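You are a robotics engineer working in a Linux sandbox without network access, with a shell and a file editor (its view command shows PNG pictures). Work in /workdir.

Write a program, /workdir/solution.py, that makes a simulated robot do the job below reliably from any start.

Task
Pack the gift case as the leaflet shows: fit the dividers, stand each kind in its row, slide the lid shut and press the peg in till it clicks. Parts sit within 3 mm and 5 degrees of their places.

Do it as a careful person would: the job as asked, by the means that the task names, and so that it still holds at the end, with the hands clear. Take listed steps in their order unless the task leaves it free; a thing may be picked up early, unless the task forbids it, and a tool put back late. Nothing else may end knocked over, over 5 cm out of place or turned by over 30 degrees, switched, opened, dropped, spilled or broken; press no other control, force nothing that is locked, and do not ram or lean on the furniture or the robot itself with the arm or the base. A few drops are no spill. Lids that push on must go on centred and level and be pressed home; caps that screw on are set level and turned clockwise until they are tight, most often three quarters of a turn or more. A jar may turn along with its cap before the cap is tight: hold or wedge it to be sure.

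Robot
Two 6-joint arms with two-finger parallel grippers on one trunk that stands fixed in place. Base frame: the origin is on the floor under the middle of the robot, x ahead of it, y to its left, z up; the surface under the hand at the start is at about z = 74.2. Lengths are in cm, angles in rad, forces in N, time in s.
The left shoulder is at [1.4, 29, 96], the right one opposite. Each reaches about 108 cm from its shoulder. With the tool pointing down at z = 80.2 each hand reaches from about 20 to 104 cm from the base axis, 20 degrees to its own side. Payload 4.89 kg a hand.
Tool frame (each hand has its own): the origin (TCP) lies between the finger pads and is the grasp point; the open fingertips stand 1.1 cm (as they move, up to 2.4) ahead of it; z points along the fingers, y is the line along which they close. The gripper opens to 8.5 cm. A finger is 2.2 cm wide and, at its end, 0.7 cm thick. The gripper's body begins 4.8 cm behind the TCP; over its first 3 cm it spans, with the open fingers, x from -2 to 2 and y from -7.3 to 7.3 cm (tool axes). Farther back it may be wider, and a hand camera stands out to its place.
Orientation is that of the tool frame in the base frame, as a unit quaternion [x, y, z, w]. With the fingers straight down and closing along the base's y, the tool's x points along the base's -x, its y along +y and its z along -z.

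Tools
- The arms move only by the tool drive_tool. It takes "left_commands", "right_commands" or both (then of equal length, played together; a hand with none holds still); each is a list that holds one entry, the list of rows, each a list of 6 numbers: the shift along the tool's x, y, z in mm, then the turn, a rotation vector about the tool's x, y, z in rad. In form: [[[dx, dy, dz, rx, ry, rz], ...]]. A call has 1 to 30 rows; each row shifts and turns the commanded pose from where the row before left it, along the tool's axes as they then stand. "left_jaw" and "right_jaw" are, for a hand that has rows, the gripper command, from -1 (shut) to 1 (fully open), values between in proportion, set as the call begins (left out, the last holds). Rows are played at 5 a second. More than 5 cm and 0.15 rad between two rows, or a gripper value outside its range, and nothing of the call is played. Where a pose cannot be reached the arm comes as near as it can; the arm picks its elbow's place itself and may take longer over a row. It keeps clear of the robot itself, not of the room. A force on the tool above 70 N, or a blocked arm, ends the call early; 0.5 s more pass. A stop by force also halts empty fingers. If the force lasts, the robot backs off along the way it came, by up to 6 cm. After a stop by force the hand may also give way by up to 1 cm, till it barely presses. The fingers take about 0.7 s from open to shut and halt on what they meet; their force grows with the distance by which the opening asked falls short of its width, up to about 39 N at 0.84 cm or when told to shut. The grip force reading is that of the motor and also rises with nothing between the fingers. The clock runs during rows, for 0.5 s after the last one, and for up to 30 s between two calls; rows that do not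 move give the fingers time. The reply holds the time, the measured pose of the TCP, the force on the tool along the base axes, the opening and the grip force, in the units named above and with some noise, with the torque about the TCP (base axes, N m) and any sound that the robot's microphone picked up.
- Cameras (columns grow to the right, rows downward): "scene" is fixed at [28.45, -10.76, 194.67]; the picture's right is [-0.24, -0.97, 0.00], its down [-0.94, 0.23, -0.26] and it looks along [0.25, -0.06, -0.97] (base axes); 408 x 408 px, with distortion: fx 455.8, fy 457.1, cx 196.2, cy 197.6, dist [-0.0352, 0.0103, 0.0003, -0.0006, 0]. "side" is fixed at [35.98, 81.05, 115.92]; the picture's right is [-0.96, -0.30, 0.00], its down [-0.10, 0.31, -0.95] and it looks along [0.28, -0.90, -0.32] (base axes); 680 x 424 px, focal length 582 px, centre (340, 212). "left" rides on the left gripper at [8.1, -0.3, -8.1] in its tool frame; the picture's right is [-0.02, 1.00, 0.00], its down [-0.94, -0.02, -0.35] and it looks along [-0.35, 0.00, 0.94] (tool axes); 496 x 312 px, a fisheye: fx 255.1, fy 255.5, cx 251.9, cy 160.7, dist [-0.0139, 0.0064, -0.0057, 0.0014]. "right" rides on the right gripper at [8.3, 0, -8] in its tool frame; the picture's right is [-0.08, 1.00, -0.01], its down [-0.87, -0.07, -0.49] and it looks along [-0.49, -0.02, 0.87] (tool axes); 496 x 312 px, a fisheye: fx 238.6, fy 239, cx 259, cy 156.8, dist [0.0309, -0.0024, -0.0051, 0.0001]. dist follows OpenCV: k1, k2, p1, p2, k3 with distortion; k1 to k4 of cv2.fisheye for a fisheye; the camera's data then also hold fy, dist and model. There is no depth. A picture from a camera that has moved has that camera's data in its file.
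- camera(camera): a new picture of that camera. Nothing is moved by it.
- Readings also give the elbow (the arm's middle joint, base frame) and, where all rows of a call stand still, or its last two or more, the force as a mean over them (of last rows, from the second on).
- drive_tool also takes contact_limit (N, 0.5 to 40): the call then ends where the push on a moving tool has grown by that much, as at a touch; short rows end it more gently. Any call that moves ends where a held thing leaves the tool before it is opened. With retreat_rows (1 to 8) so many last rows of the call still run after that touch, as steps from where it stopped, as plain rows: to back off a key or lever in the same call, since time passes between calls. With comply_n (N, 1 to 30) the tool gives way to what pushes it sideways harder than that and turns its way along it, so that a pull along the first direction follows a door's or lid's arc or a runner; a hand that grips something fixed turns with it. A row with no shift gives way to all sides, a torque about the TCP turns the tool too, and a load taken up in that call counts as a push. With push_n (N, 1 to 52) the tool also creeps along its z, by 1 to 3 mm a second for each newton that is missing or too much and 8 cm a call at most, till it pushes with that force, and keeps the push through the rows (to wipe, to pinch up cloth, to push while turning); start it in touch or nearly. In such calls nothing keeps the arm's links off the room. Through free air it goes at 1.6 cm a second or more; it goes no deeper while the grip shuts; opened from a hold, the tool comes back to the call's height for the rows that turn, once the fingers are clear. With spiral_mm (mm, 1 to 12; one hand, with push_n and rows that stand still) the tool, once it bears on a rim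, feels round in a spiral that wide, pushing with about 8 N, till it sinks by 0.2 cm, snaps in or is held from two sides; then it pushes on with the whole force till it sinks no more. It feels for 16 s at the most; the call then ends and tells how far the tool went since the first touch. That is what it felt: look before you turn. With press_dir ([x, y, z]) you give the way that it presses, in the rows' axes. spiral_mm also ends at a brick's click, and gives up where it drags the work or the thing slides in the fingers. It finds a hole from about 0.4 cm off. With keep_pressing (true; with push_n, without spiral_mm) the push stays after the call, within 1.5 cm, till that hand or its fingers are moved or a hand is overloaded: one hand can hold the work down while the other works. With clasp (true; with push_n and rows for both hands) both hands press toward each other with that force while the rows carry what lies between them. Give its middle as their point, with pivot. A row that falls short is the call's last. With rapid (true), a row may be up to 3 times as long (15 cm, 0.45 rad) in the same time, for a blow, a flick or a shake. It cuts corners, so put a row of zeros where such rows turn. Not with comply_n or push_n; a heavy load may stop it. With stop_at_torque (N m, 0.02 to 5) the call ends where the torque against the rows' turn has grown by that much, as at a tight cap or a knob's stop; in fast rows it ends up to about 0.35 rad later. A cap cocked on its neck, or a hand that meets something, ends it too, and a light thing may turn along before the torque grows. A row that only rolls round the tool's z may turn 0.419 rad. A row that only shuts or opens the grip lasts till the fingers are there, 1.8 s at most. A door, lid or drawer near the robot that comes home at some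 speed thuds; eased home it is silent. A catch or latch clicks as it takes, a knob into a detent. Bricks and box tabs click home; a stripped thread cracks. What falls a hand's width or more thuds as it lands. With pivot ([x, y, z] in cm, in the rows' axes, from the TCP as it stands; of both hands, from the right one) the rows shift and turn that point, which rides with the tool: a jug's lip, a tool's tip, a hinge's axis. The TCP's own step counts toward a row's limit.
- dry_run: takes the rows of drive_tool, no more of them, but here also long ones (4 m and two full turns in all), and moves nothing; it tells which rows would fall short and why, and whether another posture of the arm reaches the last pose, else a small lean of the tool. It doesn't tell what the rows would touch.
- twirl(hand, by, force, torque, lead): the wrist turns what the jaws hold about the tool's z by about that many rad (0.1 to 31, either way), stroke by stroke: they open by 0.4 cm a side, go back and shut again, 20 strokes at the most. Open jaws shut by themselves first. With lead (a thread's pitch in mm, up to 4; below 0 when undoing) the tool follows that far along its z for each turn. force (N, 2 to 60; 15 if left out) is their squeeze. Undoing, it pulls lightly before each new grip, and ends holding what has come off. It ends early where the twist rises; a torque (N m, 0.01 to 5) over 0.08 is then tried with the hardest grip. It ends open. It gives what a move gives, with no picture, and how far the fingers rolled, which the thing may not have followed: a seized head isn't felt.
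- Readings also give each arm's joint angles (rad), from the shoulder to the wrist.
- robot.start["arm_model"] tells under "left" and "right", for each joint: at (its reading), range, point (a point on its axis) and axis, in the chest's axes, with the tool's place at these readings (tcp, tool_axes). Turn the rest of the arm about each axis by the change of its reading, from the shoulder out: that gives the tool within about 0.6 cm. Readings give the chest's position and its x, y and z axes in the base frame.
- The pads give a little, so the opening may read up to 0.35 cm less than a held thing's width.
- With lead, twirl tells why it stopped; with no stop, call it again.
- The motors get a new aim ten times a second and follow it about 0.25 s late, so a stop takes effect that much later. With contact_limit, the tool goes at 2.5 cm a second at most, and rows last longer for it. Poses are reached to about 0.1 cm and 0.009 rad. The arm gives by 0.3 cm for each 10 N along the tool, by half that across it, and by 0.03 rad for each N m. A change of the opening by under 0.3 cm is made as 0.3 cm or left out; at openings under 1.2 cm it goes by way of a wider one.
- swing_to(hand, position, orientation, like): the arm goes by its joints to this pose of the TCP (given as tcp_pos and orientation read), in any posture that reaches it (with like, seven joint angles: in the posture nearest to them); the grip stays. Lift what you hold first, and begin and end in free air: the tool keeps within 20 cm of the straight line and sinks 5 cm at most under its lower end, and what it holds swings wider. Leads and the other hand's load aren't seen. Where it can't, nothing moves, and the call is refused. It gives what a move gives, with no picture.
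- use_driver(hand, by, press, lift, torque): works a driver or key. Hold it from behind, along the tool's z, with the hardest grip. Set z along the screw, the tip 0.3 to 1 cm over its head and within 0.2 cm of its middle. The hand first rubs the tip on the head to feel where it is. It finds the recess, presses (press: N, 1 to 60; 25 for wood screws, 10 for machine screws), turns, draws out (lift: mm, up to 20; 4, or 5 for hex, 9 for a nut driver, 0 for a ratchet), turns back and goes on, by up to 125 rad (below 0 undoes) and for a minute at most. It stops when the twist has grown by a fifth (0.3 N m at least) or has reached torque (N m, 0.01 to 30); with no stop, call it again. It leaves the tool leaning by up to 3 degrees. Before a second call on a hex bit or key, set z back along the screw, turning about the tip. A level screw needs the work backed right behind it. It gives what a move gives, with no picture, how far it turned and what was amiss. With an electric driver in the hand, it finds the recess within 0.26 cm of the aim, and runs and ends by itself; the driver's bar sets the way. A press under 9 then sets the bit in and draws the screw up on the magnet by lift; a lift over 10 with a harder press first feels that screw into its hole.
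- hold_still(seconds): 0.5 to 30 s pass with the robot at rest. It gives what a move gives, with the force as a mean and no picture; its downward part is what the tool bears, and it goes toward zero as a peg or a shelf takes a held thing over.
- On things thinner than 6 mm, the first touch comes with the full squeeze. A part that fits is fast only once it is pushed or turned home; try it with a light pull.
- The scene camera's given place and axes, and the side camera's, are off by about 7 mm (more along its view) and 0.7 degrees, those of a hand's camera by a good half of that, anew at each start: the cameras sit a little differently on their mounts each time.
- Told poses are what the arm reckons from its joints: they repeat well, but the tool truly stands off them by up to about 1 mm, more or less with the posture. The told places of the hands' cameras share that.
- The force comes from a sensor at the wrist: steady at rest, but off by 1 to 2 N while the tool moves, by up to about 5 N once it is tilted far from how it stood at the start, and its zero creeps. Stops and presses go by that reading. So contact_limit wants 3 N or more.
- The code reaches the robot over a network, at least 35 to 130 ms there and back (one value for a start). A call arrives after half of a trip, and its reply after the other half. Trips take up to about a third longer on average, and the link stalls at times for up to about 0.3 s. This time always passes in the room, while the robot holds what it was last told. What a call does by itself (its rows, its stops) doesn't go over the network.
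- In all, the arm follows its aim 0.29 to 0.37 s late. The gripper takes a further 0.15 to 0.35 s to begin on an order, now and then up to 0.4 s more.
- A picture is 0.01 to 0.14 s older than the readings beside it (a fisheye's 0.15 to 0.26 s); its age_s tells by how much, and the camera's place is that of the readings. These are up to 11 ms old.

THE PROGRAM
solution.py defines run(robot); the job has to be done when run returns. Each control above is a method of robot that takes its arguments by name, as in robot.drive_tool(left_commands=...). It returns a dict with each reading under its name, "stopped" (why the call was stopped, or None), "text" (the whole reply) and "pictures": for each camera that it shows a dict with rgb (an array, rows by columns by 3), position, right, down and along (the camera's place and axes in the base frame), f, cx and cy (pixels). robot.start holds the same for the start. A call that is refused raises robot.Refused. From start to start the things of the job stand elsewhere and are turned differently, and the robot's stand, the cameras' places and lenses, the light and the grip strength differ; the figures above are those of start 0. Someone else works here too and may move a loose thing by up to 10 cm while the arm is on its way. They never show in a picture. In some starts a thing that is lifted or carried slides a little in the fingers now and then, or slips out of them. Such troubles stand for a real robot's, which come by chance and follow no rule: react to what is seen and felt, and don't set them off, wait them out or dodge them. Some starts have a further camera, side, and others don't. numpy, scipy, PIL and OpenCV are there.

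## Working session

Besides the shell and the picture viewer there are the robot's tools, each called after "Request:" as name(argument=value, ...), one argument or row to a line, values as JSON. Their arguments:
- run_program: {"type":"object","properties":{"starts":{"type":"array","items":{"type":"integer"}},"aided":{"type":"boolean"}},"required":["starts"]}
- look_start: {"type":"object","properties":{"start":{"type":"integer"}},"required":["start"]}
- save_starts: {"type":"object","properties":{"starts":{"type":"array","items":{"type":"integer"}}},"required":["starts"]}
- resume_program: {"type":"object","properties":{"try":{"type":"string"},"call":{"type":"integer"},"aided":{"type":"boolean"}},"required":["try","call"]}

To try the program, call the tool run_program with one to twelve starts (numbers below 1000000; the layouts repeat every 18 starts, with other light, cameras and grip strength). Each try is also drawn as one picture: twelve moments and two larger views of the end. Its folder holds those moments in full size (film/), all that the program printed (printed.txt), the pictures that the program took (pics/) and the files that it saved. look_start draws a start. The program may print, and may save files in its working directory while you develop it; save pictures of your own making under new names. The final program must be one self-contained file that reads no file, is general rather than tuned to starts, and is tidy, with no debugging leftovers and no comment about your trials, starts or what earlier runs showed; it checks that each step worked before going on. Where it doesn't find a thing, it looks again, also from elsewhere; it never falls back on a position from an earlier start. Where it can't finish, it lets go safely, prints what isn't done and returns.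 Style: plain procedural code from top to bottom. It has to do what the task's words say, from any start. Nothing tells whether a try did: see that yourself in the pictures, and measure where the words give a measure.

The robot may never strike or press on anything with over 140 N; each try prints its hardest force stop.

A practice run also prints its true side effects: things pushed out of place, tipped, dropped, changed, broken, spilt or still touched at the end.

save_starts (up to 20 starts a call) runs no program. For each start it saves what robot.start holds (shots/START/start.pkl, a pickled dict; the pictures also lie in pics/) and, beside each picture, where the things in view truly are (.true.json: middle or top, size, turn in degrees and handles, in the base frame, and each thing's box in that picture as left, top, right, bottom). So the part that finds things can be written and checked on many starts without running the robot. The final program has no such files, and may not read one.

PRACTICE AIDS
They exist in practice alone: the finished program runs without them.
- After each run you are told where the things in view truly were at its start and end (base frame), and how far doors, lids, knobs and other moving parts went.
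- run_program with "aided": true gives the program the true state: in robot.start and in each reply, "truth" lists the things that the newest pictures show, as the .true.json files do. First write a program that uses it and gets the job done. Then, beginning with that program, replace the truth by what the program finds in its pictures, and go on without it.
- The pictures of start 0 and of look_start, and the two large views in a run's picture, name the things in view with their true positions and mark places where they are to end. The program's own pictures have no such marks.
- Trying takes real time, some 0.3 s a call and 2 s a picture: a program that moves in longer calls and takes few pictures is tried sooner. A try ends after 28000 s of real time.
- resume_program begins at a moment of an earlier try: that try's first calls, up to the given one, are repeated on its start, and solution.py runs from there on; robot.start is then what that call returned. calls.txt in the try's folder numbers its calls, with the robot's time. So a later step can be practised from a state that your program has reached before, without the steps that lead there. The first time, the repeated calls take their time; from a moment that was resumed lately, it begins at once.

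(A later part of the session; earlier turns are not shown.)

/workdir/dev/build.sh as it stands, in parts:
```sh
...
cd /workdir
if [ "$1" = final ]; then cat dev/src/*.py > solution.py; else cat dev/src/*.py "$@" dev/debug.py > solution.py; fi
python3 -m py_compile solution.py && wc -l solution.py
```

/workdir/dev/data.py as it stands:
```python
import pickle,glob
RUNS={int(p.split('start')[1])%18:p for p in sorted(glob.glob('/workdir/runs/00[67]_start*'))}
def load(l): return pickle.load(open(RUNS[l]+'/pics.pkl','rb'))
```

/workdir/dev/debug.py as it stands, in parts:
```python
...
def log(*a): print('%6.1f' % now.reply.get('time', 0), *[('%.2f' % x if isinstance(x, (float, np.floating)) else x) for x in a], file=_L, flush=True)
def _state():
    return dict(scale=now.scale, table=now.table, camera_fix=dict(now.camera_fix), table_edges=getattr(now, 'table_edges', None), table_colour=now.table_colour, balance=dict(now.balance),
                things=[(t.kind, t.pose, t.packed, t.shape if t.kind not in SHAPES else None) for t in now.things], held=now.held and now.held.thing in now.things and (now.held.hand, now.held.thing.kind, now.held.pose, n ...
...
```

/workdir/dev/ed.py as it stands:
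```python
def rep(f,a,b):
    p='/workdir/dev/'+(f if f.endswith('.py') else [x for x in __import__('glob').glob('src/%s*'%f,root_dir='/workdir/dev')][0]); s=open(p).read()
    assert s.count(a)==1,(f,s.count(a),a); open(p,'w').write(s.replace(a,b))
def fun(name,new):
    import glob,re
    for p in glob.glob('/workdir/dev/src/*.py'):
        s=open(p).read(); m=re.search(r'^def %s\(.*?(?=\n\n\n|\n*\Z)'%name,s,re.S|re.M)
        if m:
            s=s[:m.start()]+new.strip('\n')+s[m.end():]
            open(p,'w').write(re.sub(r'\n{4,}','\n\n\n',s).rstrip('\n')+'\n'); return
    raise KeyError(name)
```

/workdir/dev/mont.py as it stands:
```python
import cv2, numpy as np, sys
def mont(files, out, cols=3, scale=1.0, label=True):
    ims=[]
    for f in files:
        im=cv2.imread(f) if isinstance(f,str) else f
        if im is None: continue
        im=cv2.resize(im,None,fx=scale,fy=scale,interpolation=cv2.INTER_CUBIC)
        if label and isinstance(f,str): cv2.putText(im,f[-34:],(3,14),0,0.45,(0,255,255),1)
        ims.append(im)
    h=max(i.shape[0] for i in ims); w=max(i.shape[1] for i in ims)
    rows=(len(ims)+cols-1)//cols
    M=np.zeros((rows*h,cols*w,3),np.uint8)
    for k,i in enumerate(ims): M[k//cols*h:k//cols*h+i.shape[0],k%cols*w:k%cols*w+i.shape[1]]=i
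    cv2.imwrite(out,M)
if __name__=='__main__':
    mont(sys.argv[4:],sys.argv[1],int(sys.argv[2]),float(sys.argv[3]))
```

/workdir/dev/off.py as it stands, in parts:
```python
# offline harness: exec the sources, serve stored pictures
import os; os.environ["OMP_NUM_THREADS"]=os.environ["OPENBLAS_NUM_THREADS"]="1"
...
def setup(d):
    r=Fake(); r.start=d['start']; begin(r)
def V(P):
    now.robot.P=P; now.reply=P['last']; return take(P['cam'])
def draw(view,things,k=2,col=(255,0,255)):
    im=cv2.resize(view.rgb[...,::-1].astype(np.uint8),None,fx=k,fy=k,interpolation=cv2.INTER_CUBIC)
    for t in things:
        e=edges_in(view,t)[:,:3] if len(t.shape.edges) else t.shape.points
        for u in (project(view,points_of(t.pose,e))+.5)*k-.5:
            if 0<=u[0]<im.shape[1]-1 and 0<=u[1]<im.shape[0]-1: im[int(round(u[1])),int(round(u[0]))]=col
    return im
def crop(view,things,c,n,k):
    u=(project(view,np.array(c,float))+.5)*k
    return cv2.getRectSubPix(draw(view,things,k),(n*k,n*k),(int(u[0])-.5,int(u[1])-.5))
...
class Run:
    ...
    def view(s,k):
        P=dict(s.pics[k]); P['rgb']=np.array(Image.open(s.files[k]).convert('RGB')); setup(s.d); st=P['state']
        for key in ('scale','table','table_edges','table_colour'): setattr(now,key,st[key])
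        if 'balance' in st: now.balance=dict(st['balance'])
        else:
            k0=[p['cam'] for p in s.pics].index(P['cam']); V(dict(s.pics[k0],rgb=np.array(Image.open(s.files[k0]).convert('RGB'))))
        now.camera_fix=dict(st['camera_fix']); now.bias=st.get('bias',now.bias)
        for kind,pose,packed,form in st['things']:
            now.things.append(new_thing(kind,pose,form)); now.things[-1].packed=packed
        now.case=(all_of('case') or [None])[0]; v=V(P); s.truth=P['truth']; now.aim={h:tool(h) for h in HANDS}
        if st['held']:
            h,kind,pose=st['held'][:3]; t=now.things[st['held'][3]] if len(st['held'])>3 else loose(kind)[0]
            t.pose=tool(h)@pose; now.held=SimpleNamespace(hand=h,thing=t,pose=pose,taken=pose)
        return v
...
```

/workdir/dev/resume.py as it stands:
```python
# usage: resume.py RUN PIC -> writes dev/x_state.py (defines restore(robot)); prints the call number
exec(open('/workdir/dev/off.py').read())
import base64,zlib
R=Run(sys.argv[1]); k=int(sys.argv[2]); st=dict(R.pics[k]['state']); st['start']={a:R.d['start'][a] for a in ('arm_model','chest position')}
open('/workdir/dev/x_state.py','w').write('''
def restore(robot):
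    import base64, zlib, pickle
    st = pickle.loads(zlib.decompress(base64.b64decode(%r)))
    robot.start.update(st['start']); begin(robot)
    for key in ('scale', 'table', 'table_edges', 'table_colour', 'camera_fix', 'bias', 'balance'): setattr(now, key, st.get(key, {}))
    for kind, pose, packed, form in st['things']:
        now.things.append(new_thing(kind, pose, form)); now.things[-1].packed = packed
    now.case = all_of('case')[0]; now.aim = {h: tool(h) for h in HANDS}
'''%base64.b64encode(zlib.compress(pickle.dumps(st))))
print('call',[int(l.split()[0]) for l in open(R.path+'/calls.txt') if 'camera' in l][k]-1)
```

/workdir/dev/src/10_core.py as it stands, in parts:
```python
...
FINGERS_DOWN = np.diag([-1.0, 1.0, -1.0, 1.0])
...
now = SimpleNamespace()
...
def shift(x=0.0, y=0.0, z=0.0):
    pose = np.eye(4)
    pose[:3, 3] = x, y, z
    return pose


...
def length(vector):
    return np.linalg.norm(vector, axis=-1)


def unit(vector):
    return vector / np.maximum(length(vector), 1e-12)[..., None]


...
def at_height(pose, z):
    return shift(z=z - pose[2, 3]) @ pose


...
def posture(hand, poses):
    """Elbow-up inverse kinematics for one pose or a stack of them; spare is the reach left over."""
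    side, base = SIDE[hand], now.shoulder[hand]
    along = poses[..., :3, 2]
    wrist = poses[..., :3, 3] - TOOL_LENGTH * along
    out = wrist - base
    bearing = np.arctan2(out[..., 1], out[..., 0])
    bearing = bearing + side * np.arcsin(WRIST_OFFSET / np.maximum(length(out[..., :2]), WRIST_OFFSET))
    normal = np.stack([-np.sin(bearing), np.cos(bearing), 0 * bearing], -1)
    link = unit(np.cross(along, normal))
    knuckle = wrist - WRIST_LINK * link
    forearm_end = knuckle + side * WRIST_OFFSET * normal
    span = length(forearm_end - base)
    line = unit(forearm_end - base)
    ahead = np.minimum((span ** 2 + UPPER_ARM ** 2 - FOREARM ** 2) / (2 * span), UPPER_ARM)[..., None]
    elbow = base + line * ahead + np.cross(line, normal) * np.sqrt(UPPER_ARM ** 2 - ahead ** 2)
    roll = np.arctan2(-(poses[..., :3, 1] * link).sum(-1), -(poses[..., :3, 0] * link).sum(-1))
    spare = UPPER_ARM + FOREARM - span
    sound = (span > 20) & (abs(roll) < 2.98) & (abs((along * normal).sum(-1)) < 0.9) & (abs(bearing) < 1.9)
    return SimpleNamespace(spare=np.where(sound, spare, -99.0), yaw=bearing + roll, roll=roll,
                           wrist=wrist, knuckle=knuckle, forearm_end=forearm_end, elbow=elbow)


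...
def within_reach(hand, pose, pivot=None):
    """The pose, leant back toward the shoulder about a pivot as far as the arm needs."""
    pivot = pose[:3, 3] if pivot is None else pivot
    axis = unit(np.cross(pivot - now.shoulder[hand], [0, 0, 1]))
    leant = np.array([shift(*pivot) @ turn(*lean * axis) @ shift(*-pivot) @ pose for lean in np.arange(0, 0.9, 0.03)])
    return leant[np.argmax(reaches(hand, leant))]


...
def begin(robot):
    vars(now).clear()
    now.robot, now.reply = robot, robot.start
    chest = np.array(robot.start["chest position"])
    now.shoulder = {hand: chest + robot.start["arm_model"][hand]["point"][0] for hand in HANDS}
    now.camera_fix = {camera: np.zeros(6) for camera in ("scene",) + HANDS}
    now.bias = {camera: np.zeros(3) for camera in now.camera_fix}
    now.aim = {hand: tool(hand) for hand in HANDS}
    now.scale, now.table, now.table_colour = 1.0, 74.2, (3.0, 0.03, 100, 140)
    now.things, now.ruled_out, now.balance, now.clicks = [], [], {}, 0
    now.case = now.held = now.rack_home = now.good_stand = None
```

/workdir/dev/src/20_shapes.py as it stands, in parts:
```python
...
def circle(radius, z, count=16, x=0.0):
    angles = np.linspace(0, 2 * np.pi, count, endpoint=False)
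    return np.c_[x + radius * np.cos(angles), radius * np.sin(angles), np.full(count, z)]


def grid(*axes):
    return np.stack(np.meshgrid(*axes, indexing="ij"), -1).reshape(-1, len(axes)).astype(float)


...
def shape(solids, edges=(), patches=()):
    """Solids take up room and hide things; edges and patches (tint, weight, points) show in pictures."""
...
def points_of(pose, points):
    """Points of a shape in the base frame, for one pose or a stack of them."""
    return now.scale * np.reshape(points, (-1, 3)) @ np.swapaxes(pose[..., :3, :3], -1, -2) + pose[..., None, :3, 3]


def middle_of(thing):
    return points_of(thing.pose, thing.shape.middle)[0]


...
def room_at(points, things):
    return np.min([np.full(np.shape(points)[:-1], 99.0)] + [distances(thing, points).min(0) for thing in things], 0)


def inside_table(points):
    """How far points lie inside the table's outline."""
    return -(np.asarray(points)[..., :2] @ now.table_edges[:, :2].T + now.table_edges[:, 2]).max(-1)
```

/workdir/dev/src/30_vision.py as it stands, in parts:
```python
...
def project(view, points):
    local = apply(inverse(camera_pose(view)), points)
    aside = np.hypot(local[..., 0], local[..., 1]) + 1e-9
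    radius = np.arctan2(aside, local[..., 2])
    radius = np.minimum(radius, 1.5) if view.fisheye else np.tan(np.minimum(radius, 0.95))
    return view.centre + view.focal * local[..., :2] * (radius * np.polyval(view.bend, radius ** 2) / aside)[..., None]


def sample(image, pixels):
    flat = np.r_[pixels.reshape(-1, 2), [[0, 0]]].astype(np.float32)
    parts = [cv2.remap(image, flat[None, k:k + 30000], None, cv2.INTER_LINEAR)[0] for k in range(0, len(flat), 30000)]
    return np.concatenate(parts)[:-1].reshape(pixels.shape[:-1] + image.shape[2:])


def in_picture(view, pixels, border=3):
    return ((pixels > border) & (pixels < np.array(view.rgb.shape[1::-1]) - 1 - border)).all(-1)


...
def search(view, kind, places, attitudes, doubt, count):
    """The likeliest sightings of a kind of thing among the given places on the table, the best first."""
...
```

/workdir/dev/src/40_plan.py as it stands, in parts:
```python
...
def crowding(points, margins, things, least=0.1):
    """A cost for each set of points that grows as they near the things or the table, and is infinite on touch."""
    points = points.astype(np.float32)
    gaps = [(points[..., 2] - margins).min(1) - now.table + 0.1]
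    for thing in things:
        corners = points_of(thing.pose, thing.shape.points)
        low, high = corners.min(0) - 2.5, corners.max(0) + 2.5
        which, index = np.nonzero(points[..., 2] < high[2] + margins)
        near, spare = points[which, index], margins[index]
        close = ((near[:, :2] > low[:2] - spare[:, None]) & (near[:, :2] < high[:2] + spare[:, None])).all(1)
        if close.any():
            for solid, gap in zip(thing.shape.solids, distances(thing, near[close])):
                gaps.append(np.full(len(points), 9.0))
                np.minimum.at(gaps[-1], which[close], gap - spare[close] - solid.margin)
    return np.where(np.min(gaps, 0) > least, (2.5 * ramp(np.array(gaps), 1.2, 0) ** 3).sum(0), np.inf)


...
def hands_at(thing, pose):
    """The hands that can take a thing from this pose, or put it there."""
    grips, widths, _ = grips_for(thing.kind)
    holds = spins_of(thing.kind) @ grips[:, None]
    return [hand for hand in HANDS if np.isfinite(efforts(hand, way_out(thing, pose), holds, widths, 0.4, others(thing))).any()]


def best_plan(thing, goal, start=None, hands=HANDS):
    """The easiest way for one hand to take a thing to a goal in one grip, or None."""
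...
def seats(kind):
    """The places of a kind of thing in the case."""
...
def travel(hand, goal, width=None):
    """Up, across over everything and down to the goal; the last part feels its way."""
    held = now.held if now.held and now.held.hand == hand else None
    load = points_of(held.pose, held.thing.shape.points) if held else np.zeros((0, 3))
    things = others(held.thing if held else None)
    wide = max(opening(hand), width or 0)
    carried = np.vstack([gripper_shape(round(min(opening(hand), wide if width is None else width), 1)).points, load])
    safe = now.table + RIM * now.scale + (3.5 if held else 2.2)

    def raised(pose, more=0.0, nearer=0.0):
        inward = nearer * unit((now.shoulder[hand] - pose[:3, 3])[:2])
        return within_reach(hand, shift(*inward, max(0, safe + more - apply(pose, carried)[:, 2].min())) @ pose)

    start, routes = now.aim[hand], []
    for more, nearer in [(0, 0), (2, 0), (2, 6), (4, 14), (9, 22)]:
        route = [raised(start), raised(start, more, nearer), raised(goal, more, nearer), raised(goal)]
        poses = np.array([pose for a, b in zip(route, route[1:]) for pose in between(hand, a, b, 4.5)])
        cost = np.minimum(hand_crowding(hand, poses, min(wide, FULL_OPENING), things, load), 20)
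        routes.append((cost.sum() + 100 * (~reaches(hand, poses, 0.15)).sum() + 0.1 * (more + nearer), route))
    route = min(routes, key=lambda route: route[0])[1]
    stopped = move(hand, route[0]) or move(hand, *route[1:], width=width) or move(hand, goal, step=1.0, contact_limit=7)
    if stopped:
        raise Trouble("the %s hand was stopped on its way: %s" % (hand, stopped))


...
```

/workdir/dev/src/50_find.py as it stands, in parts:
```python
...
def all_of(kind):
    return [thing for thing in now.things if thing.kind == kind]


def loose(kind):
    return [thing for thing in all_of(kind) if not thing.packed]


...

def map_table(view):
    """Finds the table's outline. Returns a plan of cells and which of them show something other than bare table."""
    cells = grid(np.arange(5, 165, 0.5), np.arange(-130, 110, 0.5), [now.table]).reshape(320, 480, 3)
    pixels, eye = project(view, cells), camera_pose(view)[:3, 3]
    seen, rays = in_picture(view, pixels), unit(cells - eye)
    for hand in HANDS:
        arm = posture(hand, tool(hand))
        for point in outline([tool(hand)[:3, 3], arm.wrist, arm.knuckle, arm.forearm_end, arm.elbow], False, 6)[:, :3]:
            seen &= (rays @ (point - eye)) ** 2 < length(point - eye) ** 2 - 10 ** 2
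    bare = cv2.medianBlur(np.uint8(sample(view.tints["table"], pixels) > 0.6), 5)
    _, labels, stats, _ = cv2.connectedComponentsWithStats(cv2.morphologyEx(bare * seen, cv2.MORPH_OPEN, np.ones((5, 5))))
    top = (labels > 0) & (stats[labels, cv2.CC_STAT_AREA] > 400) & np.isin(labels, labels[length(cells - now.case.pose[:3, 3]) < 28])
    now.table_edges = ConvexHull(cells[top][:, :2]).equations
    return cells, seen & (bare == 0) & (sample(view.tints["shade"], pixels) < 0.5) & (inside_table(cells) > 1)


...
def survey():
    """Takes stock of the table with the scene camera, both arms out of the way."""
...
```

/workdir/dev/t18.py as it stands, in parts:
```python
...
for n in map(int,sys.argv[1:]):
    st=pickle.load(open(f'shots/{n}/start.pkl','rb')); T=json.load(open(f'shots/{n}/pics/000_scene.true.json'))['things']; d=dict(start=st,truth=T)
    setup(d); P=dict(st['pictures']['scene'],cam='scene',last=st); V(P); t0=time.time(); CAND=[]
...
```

```bash
cd /workdir && sed -n '/1071.8/,$p' runs/018_start227/log.txt | cut -c1-200 | head -12; grep -n "" runs/018_start230/calls.txt | tail -8 | cut -c1-250; ls runs/018_start230 runs/018_start230/film; python3 - <<'EOF'
import pickle
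d=pickle.load(open('/workdir/runs/018_start230/pics.pkl','rb'))
print(d['start']['arm_model']['right']['range'])
for k in (78,79,80): print(d['pics'][k]['last']['right_joint angles'],d['pics'][k]['last']['right_tcp_pos'])
EOF
```

```text
1071.8   brought pic 87 err [-0.05  0.06 -0.15] tilt 0.2/2
1073.5    touch [2.4 1.1 0.4] [ 71.37 -11.42  88.31]
1077.2    STOP stopped in row 3 (right hand): it sank and bears again, or is held from two sides; the com [2.1 1.4 1.6] [ 71.1  -11.52  87.69]
1109.3   pressed -0.70 0
1109.3 !! TROUBLE the peg has not clicked (pic 87)
1114.7   case right pic 88 0.83 err [-0.04 -0.05 -0.05] yaw 0.1 tilt 0.0/0
1122.4 survey pic 89 case(69,1|0.8) rack(77,34|2.1) leaf(103,21|3.2) clut(68,-33|3.9) clut(118,-42|10.6) missing ['peg']
1122.4 HUNT peg
1125.1 survey pic 90 case(69,1|0.8) rack(77,34|2.1) leaf(103,21|3.2) clut(68,-33|3.9) clut(118,-42|10.4) missing ['peg']
1179.2    STOP stopped in row 13 (right hand): the arm was blocked; the commanded pose is now the measure [ 0.7 -0.4  0.9] [ 77.84 -49.07  95.11]
1182.8 !! TROUBLE the right hand was stopped on its way: stopped in row 13 (right hand): the arm was blocked; the commanded pose is now the measured one (pic 98)
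1190.0   case right pic 99 0.84 err [-0.05 -0.02 -0.05] yaw 0.1 tilt 0.0/0
562:562 1044.5 s camera
563:563 1048.2 s drive_tool
564:564 1049.1 s drive_tool
565:565 1050.3 s hold_still
566:566 1050.3 s camera
567:567 1054.9 s drive_tool
568:568 1057.5 s drive_tool
569:569 1058.4 s drive_tool
runs/018_start230:
calls.txt
film
film.png
log.txt
pics
pics.pkl
printed.txt
solution.py

runs/018_start230/film:
00_0s.png
01_43s.png
02_76s.png
03_156s.png
04_253s.png
05_353s.png
06_543s.png
07_711s.png
08_872s.png
09_954s.png
10_1003s.png
11_1058s.png
[[-2.96706, 2.96706], [-1.65806, 1.95477], [0.0, 0.0], [0.03491, 2.86234], [-1.15192, 4.76475], [-2.96706, 2.96706], [-3.05433, 3.05433]]
[0.489, 0.614, 0.0, 1.136, 1.752, 1.573, -0.759] [64.24, 4.14, 99.53]
[0.532, 0.682, 0.0, 1.025, 1.707, 1.573, 1.862] [64.41, 7.89, 99.52]
[-0.279, -0.581, 0.0, 1.995, 1.412, 1.569, -0.283] [34.08, -36.06, 113.44]
```

```bash
cd /workdir && python3 dev/mont.py v/a.png 3 0.8 runs/018_start230/film/09_954s.png runs/018_start230/film/10_1003s.png runs/018_start230/film/11*.png runs/018_start227/film/09*.png runs/018_start227/film/10*.png runs/018_start227/film/11*.png; python3 -c "
import cv2;print(cv2.imread('/workdir/v/a.png').shape)"
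```

```text
(640, 1536, 3)
```

View /workdir/v/a.png

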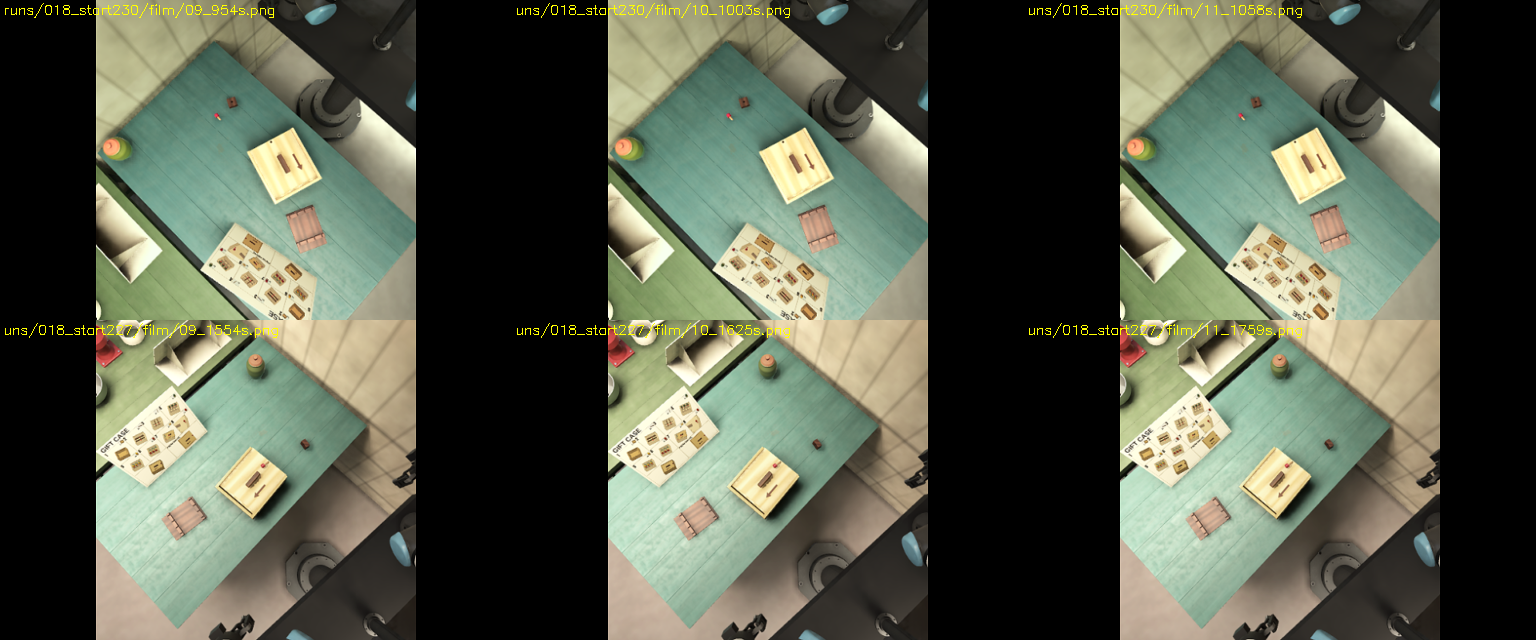

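```bash
cd /workdir && cat > dev/t22.py <<'EOF'
exec(open('/workdir/dev/off.py').read())
park=lambda *a:None
def right_edge():
    E=now.table_edges; return E[np.argsort(E[:,1])[:3]]
R=Run('018_start230'); v=R.view(82); survey(); print(right_edge(), now.shoulder)
peg=loose('peg')[0]; plan=best_plan(peg,now.case.pose@seats('peg')[0]); pose=within_reach('right',at_height(peg.pose@plan.hold,now.table+16)); a=posture('right',pose)
print(pose[:3,3],[(k,getattr(a,k),inside_table(getattr(a,k))) for k in ('wrist','knuckle','forearm_end','elbow')])
R=Run('018_start227'); v=R.view(89); survey(); print(right_edge())
a=posture('right',shift(77.84,-49.07,95.11)@FINGERS_DOWN); print([(k,getattr(a,k),inside_table(getattr(a,k))) for k in ('wrist','knuckle','forearm_end','elbow')])
ims=[]
for n in range(18):
    st=pickle.load(open(f'shots/{n}/start.pkl','rb')); setup(dict(start=st)); v=V(dict(st['pictures']['scene'],cam='scene',last=st))
    cells=grid(np.arange(150,-10,-.8),np.arange(100,-130,-.8),[74.2]).reshape(200,-1,3)
    im=np.ascontiguousarray(sample(v.rgb,project(v,cells))[...,::-1].astype(np.uint8))
    for y in (-42,42): cv2.circle(im,(int((100-y)/.8),int(144/.8)),4,(0,0,255),-1)
    cv2.line(im,(int(160/.8),0),(int(160/.8),200),(255,0,255),1); cv2.putText(im,str(n),(3,14),0,.5,(0,255,255),1); ims.append(im)
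mont(ims,'v/a.png',6,1)
EOF
python3 dev/t22.py
```

```text
[[  0.    -1.   -60.  ]
 [ -0.01  -1.   -58.97]
 [  0.41  -0.91 -97.27]] {'left': array([ 6.01, 42.  , 96.01]), 'right': array([  6.01, -42.  ,  96.01])}
[ 67.71 -33.3   89.39] [('wrist', array([ 64.59, -53.69, 102.04]), np.float64(6.060394105847841)), ('knuckle', array([ 56.23, -49.93, 106.04]), np.float64(9.72335068817575)), ('forearm_end', array([ 50.73, -62.15, 106.04]), np.float64(-2.55951266931865)), ('elbow', array([ 24.89, -50.51, 133.12]), np.float64(-17.530214831345344))]
[[ -0.    -1.   -62.5 ]
 [  0.11  -0.99 -68.55]
 [  0.11  -0.99 -69.02]]
[('wrist', array([ 77.84, -49.07, 119.31]), np.float64(11.520312917343794)), ('knuckle', array([ 68.24, -46.26, 119.31]), np.float64(14.787780097846607)), ('forearm_end', array([ 64.48, -59.12, 119.31]), np.float64(2.939798888170344)), ('elbow', array([ 28.67, -48.64, 131.33]), np.float64(-24.797076562199486))]
```

View /workdir/v/a.png

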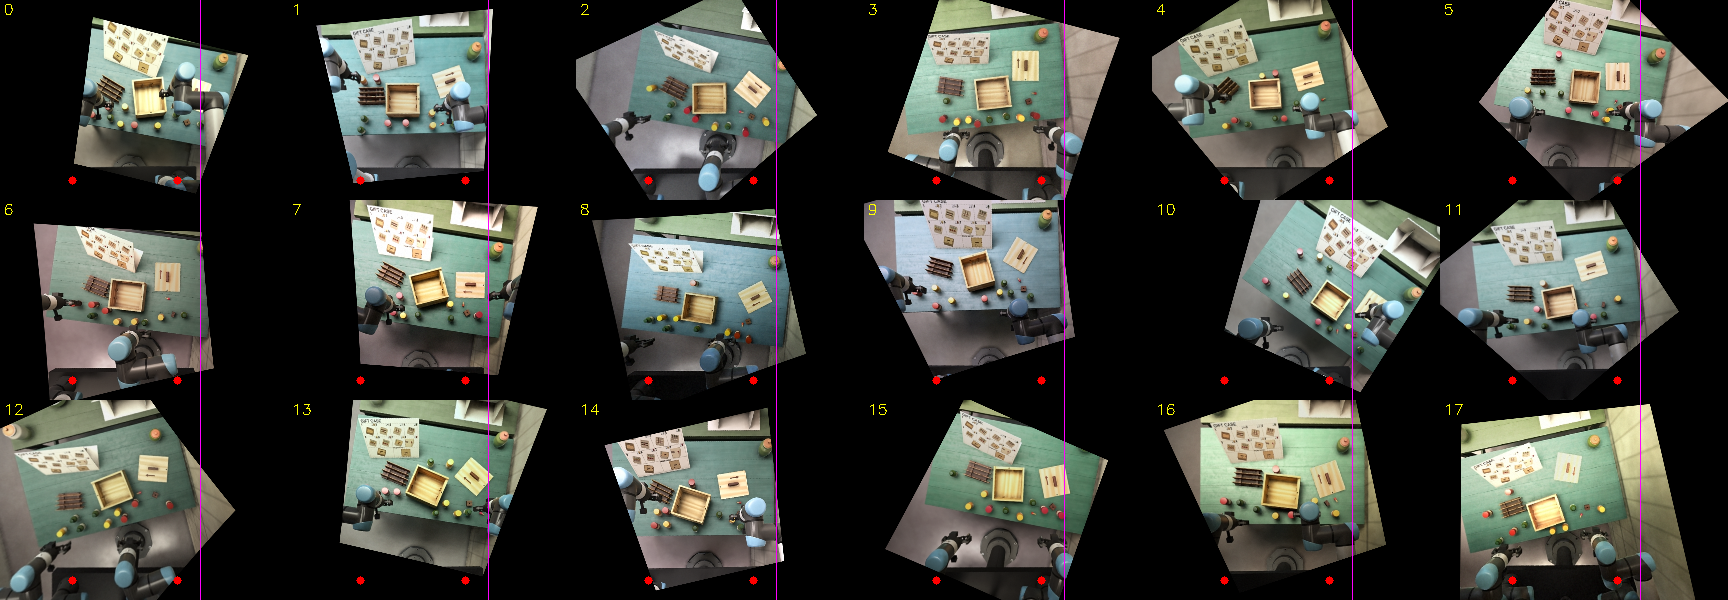

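```bash
cd /workdir
cat dev/t12.py | head -30; python3 - <<'EOF'
import re
for l in open('/workdir/runs/018_start216/log.txt'):
    if 'locate jar' in l and float(l.split()[0])>560: print(l[:90].rstrip())
EOF
```

```text
exec(open('/workdir/dev/off.py').read())
import pickle
def world(l):
    d=load(l); setup(d); now.scale=SC[l]
    fix,things,edges=pickle.load(open(f'dev/sv{l}.pkl','rb')); now.camera_fix=fix; now.table_edges=edges
    now.things=[new_thing(k,p) for k,p in things if k in ('case','lid','leaflet','rack','peg')]
    now.case=all_of('case')[0]; now.table=now.case.pose[2,3]
    for k in list(ROWS)+list(DIVIDER_END):
        for t in tru(d,k):
            now.things.append(new_thing(k,shift(*t['centre'][:2],now.table+(RACK_FLOOR*now.scale if k in DIVIDER_END else 0))@turn(z=np.radians(t['yaw']))))
    now.aim={h:parking_place(h) for h in HANDS}
    return d
def seats(kind):
    if kind=='long divider': return [spot(0,y,FLOOR) for y in (-3.3,3.3)]
    if kind=='short divider': return [spot(x,0,FLOOR)@turn(z=np.pi/2) for x in (-3.6,3.6)]
    if kind in ROWS: return [spot(x,ROWS[kind],FLOOR) for x in (-CELL_X,CELL_X,0)]
    if kind=='lid': return [spot(.95,0,9.78)]
    return [spot(HOLE_X,0,9.3)]
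if __name__=='__main__':
  for l in map(int,sys.argv[1:]):
    world(l); t0=time.time(); out=[]
    for kind in list(DIVIDER_END)+list(ROWS)+['lid','peg']:
        s=kind[:2]+':'
        for seat in seats(kind):
            goal=now.case.pose@seat
            ps=[(best_plan(t,[goal]),t) for t in loose(kind)]
            ok=[(p,t) for p,t in ps if p]
            if ok:
                p,t=min(ok,key=lambda a:a[0].cost); s+='%s%.0f '%(p.hand[0],p.cost)
                if kind=='lid': s+='(start %d) '%reaches(p.hand,goal@spot(24)@p.final_hold)
 576.0   locate jar right pic 50 True 3.20 err [-0.02  0.02 -0.09] tilt 0.0/0
 581.3   locate jar right pic 51 True 2.97 err [-0.    0.03 -0.09] tilt 0.0/0
 615.4   locate jar right pic 53 True 1.71 err [-0.12  0.02 -0.15] tilt 0.0/0
 624.7   locate jar right pic 54 True 2.65 err [-0.2   0.06 -0.09] tilt 0.0/0
 624.7   locate jar right pic 54 True 2.82 err [-0.15  0.01 -0.09] tilt 0.0/0
 631.0   locate jar right pic 55 True 2.61 err [-0.22  0.04 -0.09] tilt 0.0/0
 631.0   locate jar right pic 55 True 2.81 err [-0.14  0.01 -0.09] tilt 0.0/0
 665.0   locate jar right pic 57 True 1.67 err [-0.07 -0.04 -0.15] tilt 0.0/0
 672.9   locate jar right pic 58 True 2.50 err [-0.12  0.   -0.09] tilt 0.0/0
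 678.8   locate jar right pic 59 True 2.65 err [-0.13 -0.02 -0.09] tilt 0.0/0
 710.2   locate jar right pic 62 True 1.80 err [ 0.3  -0.18  1.51] tilt 0.0/90
 716.2   locate jar right pic 63 True 1.74 err [ 0.33 -0.99  1.51] tilt 0.0/90
 747.4   locate jar right pic 66 True 1.81 err [ 0.23 -0.15  1.51] tilt 0.0/90
 753.1   locate jar right pic 67 True 1.75 err [ 0.3  -1.05  1.51] tilt 0.0/90
 786.2   locate jar right pic 70 True 1.79 err [ 0.23 -0.15  1.51] tilt 0.0/90
 792.4   locate jar right pic 71 True 1.81 err [ 0.31 -1.03  1.51] tilt 0.0/90
 825.7   locate jar right pic 74 True 1.77 err [-0.5  -0.8   1.51] tilt 0.0/90
 831.6   locate jar right pic 75 True 1.85 err [-0.19 -2.14  1.51] tilt 0.0/90
 865.2   locate jar right pic 78 True 1.83 err [ 0.24 -0.16  1.51] tilt 0.0/90
 870.9   locate jar right pic 79 True 1.75 err [ 0.33 -1.04  1.51] tilt 0.0/90
 905.8   locate jar right pic 82 True 1.73 err [ 0.29 -0.24  1.51] tilt 0.0/90
 911.5   locate jar right pic 83 False 1.70 err [ 0.29 -0.24  1.51] tilt 0.0/90
 937.1   locate jar right pic 86 True 1.78 err [ 0.3  -0.15  1.51] tilt 0.0/90
 942.8   locate jar right pic 87 True 1.73 err [ 0.28 -1.02  1.51] tilt 0.0/90
 973.7   locate jar right pic 90 True 1.71 err [ 0.27 -0.18  1.51] tilt 0.0/90
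 979.3   locate jar right pic 91 True 1.78 err [ 0.33 -1.    1.51] tilt 0.0/90
```

```bash
cd /workdir && python3 - <<'EOF'
import re,glob,collections,numpy as np
S=collections.defaultdict(list)
for f in glob.glob('runs/01[58]_*/log.txt'):
    L=open(f).read().split('\n')
    for i,l in enumerate(L):
        m=re.search(r'locate (.*) (left|right) pic (\d+) (True|False) ([\d.]+) err \[(.*?)\]',l)
        if not m or l.endswith('/90') and 'peg' not in l: continue
        nxt=L[i+1]; e=np.hypot(*map(float,m[6].split()[:2]))
        if 'PLACED' in nxt or 'not in its' in nxt: S['packed '+m[1]].append((float(m[5]),e))
        elif 'fetched' in nxt: S['loose '+m[1]].append((float(m[5]),e))
for k,v in sorted(S.items()):
    v=np.array(v); print(k,len(v),'score',np.sort(v[:,0])[:5],np.median(v[:,0]),'err',np.percentile(v[:,1],[50,95,100]).round(2))
EOF
cat > /tmp/e.py <<'EOF'
exec(open('/workdir/dev/ed.py').read())
rep('50','''    now.table_edges = ConvexHull(cells[top][:, :2]).equations
''','''    hull = ConvexHull(cells[top][:, :2])
    now.table_edges, ends = hull.equations, hull.points[hull.simplices]
    # A wall runs along the table's right end, square to the longest edge that is more than the picture's border.
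    beyond = np.c_[ends.mean(1) + 2 * hull.equations[:, :2], np.full(len(ends), now.table)]
    x, y, _ = hull.equations[np.argmax(length(ends[:, 1] - ends[:, 0]) * in_picture(view, project(view, beyond)))]
    rightward = min([(x, y), (-x, -y), (y, -x), (-y, x)], key=lambda way: way[1])
    now.wall = np.r_[rightward, (hull.points @ rightward).max() + 1.0]
''')
rep('40','''    gaps = [(points[..., 2] - margins).min(1) - now.table + 0.1]''','''    gaps = [(points[..., 2] - margins).min(1) - now.table + 0.1, now.wall[2] - (points[..., :2] @ now.wall[:2] + margins).max(1)]''')
rep('40','''near the things or the table, and''','''near the things, the table or the wall, and''')
rep('10','''    now.things, now.ruled_out,''','''    now.wall = np.array([0, -1.0, 200])
    now.things, now.ruled_out,''')
rep('debug.py','''balance=dict(now.balance),''','''balance=dict(now.balance), wall=now.wall,''')
rep('off.py','''now.bias=st.get('bias',now.bias)''','''now.bias=st.get('bias',now.bias); now.wall=st.get('wall',now.wall)''')
rep('resume.py',"""'balance'): setattr(now, key, st.get(key, {}))""","""'balance', 'wall'): setattr(now, key, st.get(key, getattr(now, key, None)))""")
EOF
python3 /tmp/e.py; cat > dev/t23.py <<'EOF'
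# builds dev/worlds.pkl: a surveyed world for each stored run
exec(open('/workdir/dev/off.py').read())
park=lambda *a:None
W={}
for f in sorted(glob.glob('/workdir/runs/01[578]_*'),key=lambda f:int(f.split('start')[1])%18):
    n=int(f.split('start')[1]); R=Run(f); k=[i for i,p in enumerate(R.pics) if p['cam']=='scene'][3]; R.view(k); survey()
    fe=min((now.wall[2]-posture('right',shift(*p['last']['right_tcp_pos'])@np.block([[Rotation.from_quat(p['last']['right_orientation']).as_matrix(),np.zeros((3,1))],[np.zeros((1,3)),1]])).forearm_end[:2]@now.wall[:2]) for p in R.pics)
    print(n%18,n,'%.1f %.1f fe %.1f'%(np.degrees(np.arctan2(now.wall[0],-now.wall[1])),now.wall[2],fe),end=' | ')
    W[n]=dict(start=R.d['start'],truth=R.truth,state={k:getattr(now,k) for k in ('scale','table','table_edges','wall')},things=[(t.kind,t.pose,t.shape if t.kind=='clutter' else None) for t in now.things])
pickle.dump(W,open('dev/worlds.pkl','wb'))
EOF
python3 dev/t23.py
```

```text
loose bottle 44 score [1.93 2.06 2.07 2.14 2.16] 2.36 err [0.07 0.12 0.15]
loose jar 46 score [1.55 2.17 2.32 2.61 2.64] 2.935 err [0.06 0.14 0.14]
loose lid 14 score [3.74 3.87 3.87 3.87 3.89] 3.9850000000000003 err [0.09 0.16 0.18]
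loose long divider 36 score [1.42 1.43 1.62 1.7  1.71] 1.8250000000000002 err [0.05 0.13 0.17]
loose peg 18 score [3.01 3.1  3.12 3.12 3.13] 3.205 err [0.1  0.17 0.19]
loose short divider 30 score [1.75 1.76 1.77 1.79 1.81] 1.97 err [0.05 0.11 0.2 ]
loose tin 41 score [1.36 2.21 2.41 2.61 2.66] 2.93 err [0.08 0.12 0.18]
packed bottle 42 score [1.17 1.26 1.31 1.34 1.38] 1.49 err [0.05 0.13 0.16]
packed jar 42 score [1.61 1.61 1.62 1.62 1.63] 1.68 err [0.06 0.11 0.12]
packed lid 13 score [1.54 1.55 1.56 1.57 1.63] 1.74 err [0.04 0.08 0.1 ]
packed long divider 34 score [0.5  0.64 0.67 0.82 0.82] 1.04 err [0.07 0.24 0.27]
packed short divider 29 score [1.2  1.23 1.26 1.28 1.3 ] 1.4 err [0.07 0.12 0.19]
packed tin 40 score [1.53 1.58 1.65 1.65 1.65] 1.705 err [0.05 0.11 0.14]
0 216 -11.0 70.6 fe 14.0 | 0 18 -11.4 69.6 fe 28.3 | 1 19 1.7 62.0 fe 15.2 | 1 217 1.7 62.3 fe 12.8 | 2 2 -10.9 58.4 fe 9.4 | 3 219 8.1 74.3 fe 6.2 | 3 21 6.5 71.7 fe 23.4 | 4 220 7.2 64.2 fe 15.7 | 4 22 7.4 61.3 fe 12.8 | 5 5 -10.6 63.1 fe 14.1 | 6 222 -7.7 60.9 fe 17.9 | 6 24 -7.7 60.8 fe 17.8 | 7 25 -6.3 69.3 fe 25.7 | 7 223 -8.9 63.9 fe 9.1 | 8 8 -6.4 59.8 fe 14.6 | 8 224 -6.9 59.1 fe 14.5 | 9 9 2.0 61.8 fe 14.9 | 10 226 -36.4 56.3 fe 16.0 | 10 28 -36.7 55.2 fe 30.4 | 11 11 5.9 69.4 fe 21.3 | 11 227 5.8 69.3 fe 6.6 | 12 12 13.8 71.2 fe 6.7 | 13 13 -1.6 80.7 fe 35.0 | 13 229 9.0 102.9 fe 54.0 | 14 32 -0.0 59.5 fe 13.3 | 14 230 0.5 62.0 fe 15.5 | 15 15 -11.5 65.7 fe 15.0 | 16 232 -0.8 70.8 fe 13.9 | 
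```

```bash
cd /workdir && cat > dev/t24.py <<'EOF'
exec(open('/workdir/dev/off.py').read())
park=lambda *a:None
ims=[]
for f in sys.argv[1:]:
    R=Run(f); k=[i for i,p in enumerate(R.pics) if p['cam']=='scene'][3]; v=R.view(k); map_table(v)
    cells=grid(np.arange(150,-10,-.6),np.arange(100,-130,-.6),[now.table]).reshape(267,-1,3)
    im=np.ascontiguousarray(sample(v.rgb,project(v,cells))[...,::-1].astype(np.uint8))
    im[abs(inside_table(cells))<.4]=255,0,255; im[abs(cells[...,:2]@now.wall[:2]-now.wall[2])<.4]=0,0,255; ims.append(im)
mont(ims,'v/a.png',4,1)
EOF
python3 dev/t24.py 015_start13 018_start229 018_start223 017_start21
```

```text
(no output)
```

View /workdir/v/a.png

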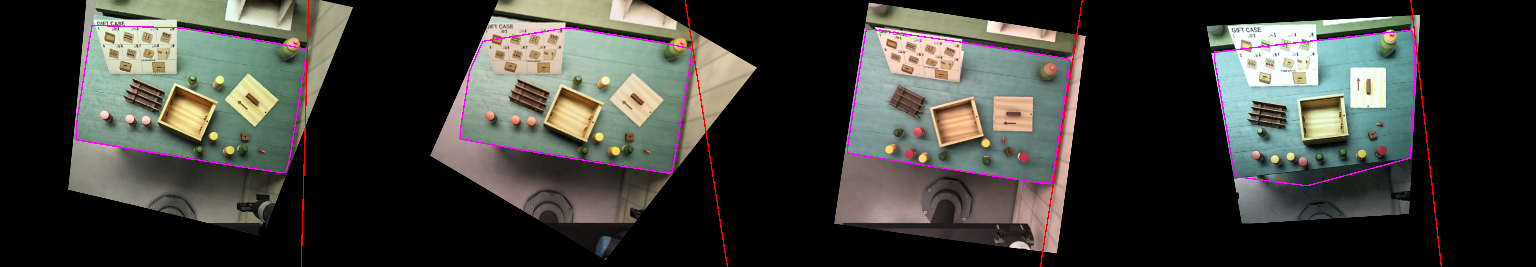

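```bash
cd /workdir && cat > /tmp/e.py <<'EOF'
exec(open('/workdir/dev/ed.py').read())
s=open('/workdir/dev/src/50_find.py').read()
a=s.index("    hull = ConvexHull(cells[top]"); b=s.index("    return cells, seen & (bare == 0)")
rep('50',s[a:b],'''    note_table(cells[top][:, :2])
''')
rep('50','''def map_table(view):''','''def note_table(cells):
    """The table's outline: its front edge is where the bare top sets in most sharply. A wall runs along its right end."""
    marks, steps = np.arange(0, 90, 0.5), []
    for angle in np.arange(-0.9, 0.9, 0.005):
        counts = np.searchsorted(np.sort(cells @ [np.cos(angle), np.sin(angle)]), marks)
        rise = counts[8:] - 2 * counts[4:-4] + counts[:-8]
        steps.append((rise.max(), np.cos(angle), np.sin(angle), marks[4 + rise.argmax()]))
    _, x, y, front = max(steps)
    cells = cells[cells @ [x, y] > front]
    now.table_edges = ConvexHull(cells).equations
    now.wall = np.array([y, -x, np.percentile(cells @ [y, -x], 99.9) + 1.0])


def map_table(view):''')
EOF
python3 /tmp/e.py; python3 dev/t23.py
```

```text
0 216 -11.2 70.2 fe 13.7 | 0 18 -11.5 69.3 fe 28.0 | 1 19 1.4 61.4 fe 14.7 | 1 217 2.0 62.5 fe 12.9 | 2 2 -10.0 59.3 fe 9.5 | 3 219 6.9 71.9 fe 4.9 | 3 21 6.6 71.5 fe 23.2 | 4 220 7.2 63.8 fe 15.3 | 4 22 7.4 61.2 fe 12.7 | 5 5 -10.6 62.9 fe 13.9 | 6 222 -7.4 61.1 fe 18.0 | 6 24 -7.4 60.8 fe 17.7 | 7 25 -8.9 63.6 fe 21.2 | 7 223 -8.9 63.8 fe 8.9 | 8 8 -6.9 58.9 fe 14.3 | 8 224 -6.9 58.7 fe 14.1 | 9 9 1.7 61.2 fe 14.3 | 10 226 -37.0 55.1 fe 15.2 | 10 28 -36.7 55.0 fe 30.2 | 11 11 6.0 69.4 fe 21.2 | 11 227 5.7 68.9 fe 6.3 | 12 12 14.3 71.6 fe 6.4 | 13 13 -9.2 64.7 fe 22.3 | 13 229 -9.2 65.3 fe 23.1 | 14 32 -0.9 58.2 fe 12.3 | 14 230 -0.3 60.5 fe 14.4 | 15 15 -11.5 65.5 fe 14.8 | 16 232 -0.9 70.6 fe 13.7 | 
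```

```bash
cd /workdir && cat > /tmp/e.py <<'EOF'
exec(open('/workdir/dev/ed.py').read())
rep('50',"99.9) + 1.0])","99.9)])")
rep('40','''    def raised(pose, more=0.0, nearer=0.0):
        inward = nearer * unit((now.shoulder[hand] - pose[:3, 3])[:2])
''','''    def raised(pose, more=0.0, nearer=0.0, off_wall=0.0):
        inward = nearer * unit((now.shoulder[hand] - pose[:3, 3])[:2]) - off_wall * now.wall[:2]
''')
rep('40','''    for more, nearer in [(0, 0), (2, 0), (2, 6), (4, 14), (9, 22)]:
        route = [raised(start), raised(start, more, nearer), raised(goal, more, nearer), raised(goal)]''','''    for detour in [(0, 0, 0), (2, 0, 0), (2, 6, 0), (4, 14, 0), (9, 22, 0), (2, 0, 12), (4, 6, 25)]:
        route = [raised(start), raised(start, *detour), raised(goal, *detour), raised(goal)]''')
rep('40',"0.1 * (more + nearer), route","0.1 * sum(detour), route")
EOF
python3 /tmp/e.py; cat > /tmp/t.py <<'EOF'
exec(open('/workdir/dev/off.py').read())
park=lambda *a:None
R=Run('018_start224'); v=R.view(81); survey(); peg=loose('peg')[0]; c=all_of('clutter')[0]
print(hands_at(peg,peg.pose),middle_of(peg),peg.pose[:3,2],c.pose[:3,3],c.shape.points.min(0),c.shape.points.max(0),c.shape.solids[0].margin, room_at(points_of(peg.pose,peg.shape.points),[c]).min())
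ims=[crop(v,[peg,c],middle_of(peg),70,5)]
R=Run('018_start219'); k=[i for i,p in enumerate(R.pics) if p['cam']!='scene'][-3]; v=R.view(k); ims.append(draw(v,all_of('clutter'),1))
R=Run('018_start227'); v=R.view(88); ims.append(draw(v,[],1))
R=Run('018_start216'); v=R.view(62); ims.append(draw(v,[],1))
mont(ims,'v/a.png',4,1)
EOF
python3 /tmp/t.py
```

```text
[] [ 53.15 -31.13  74.5 ] [ 0.98 -0.18  0.  ] [ 56.25 -36.    73.66] [-2.7  -2.43  0.  ] [2.7  2.43 5.13] 0.36499999999999994 1.502962753490694
```

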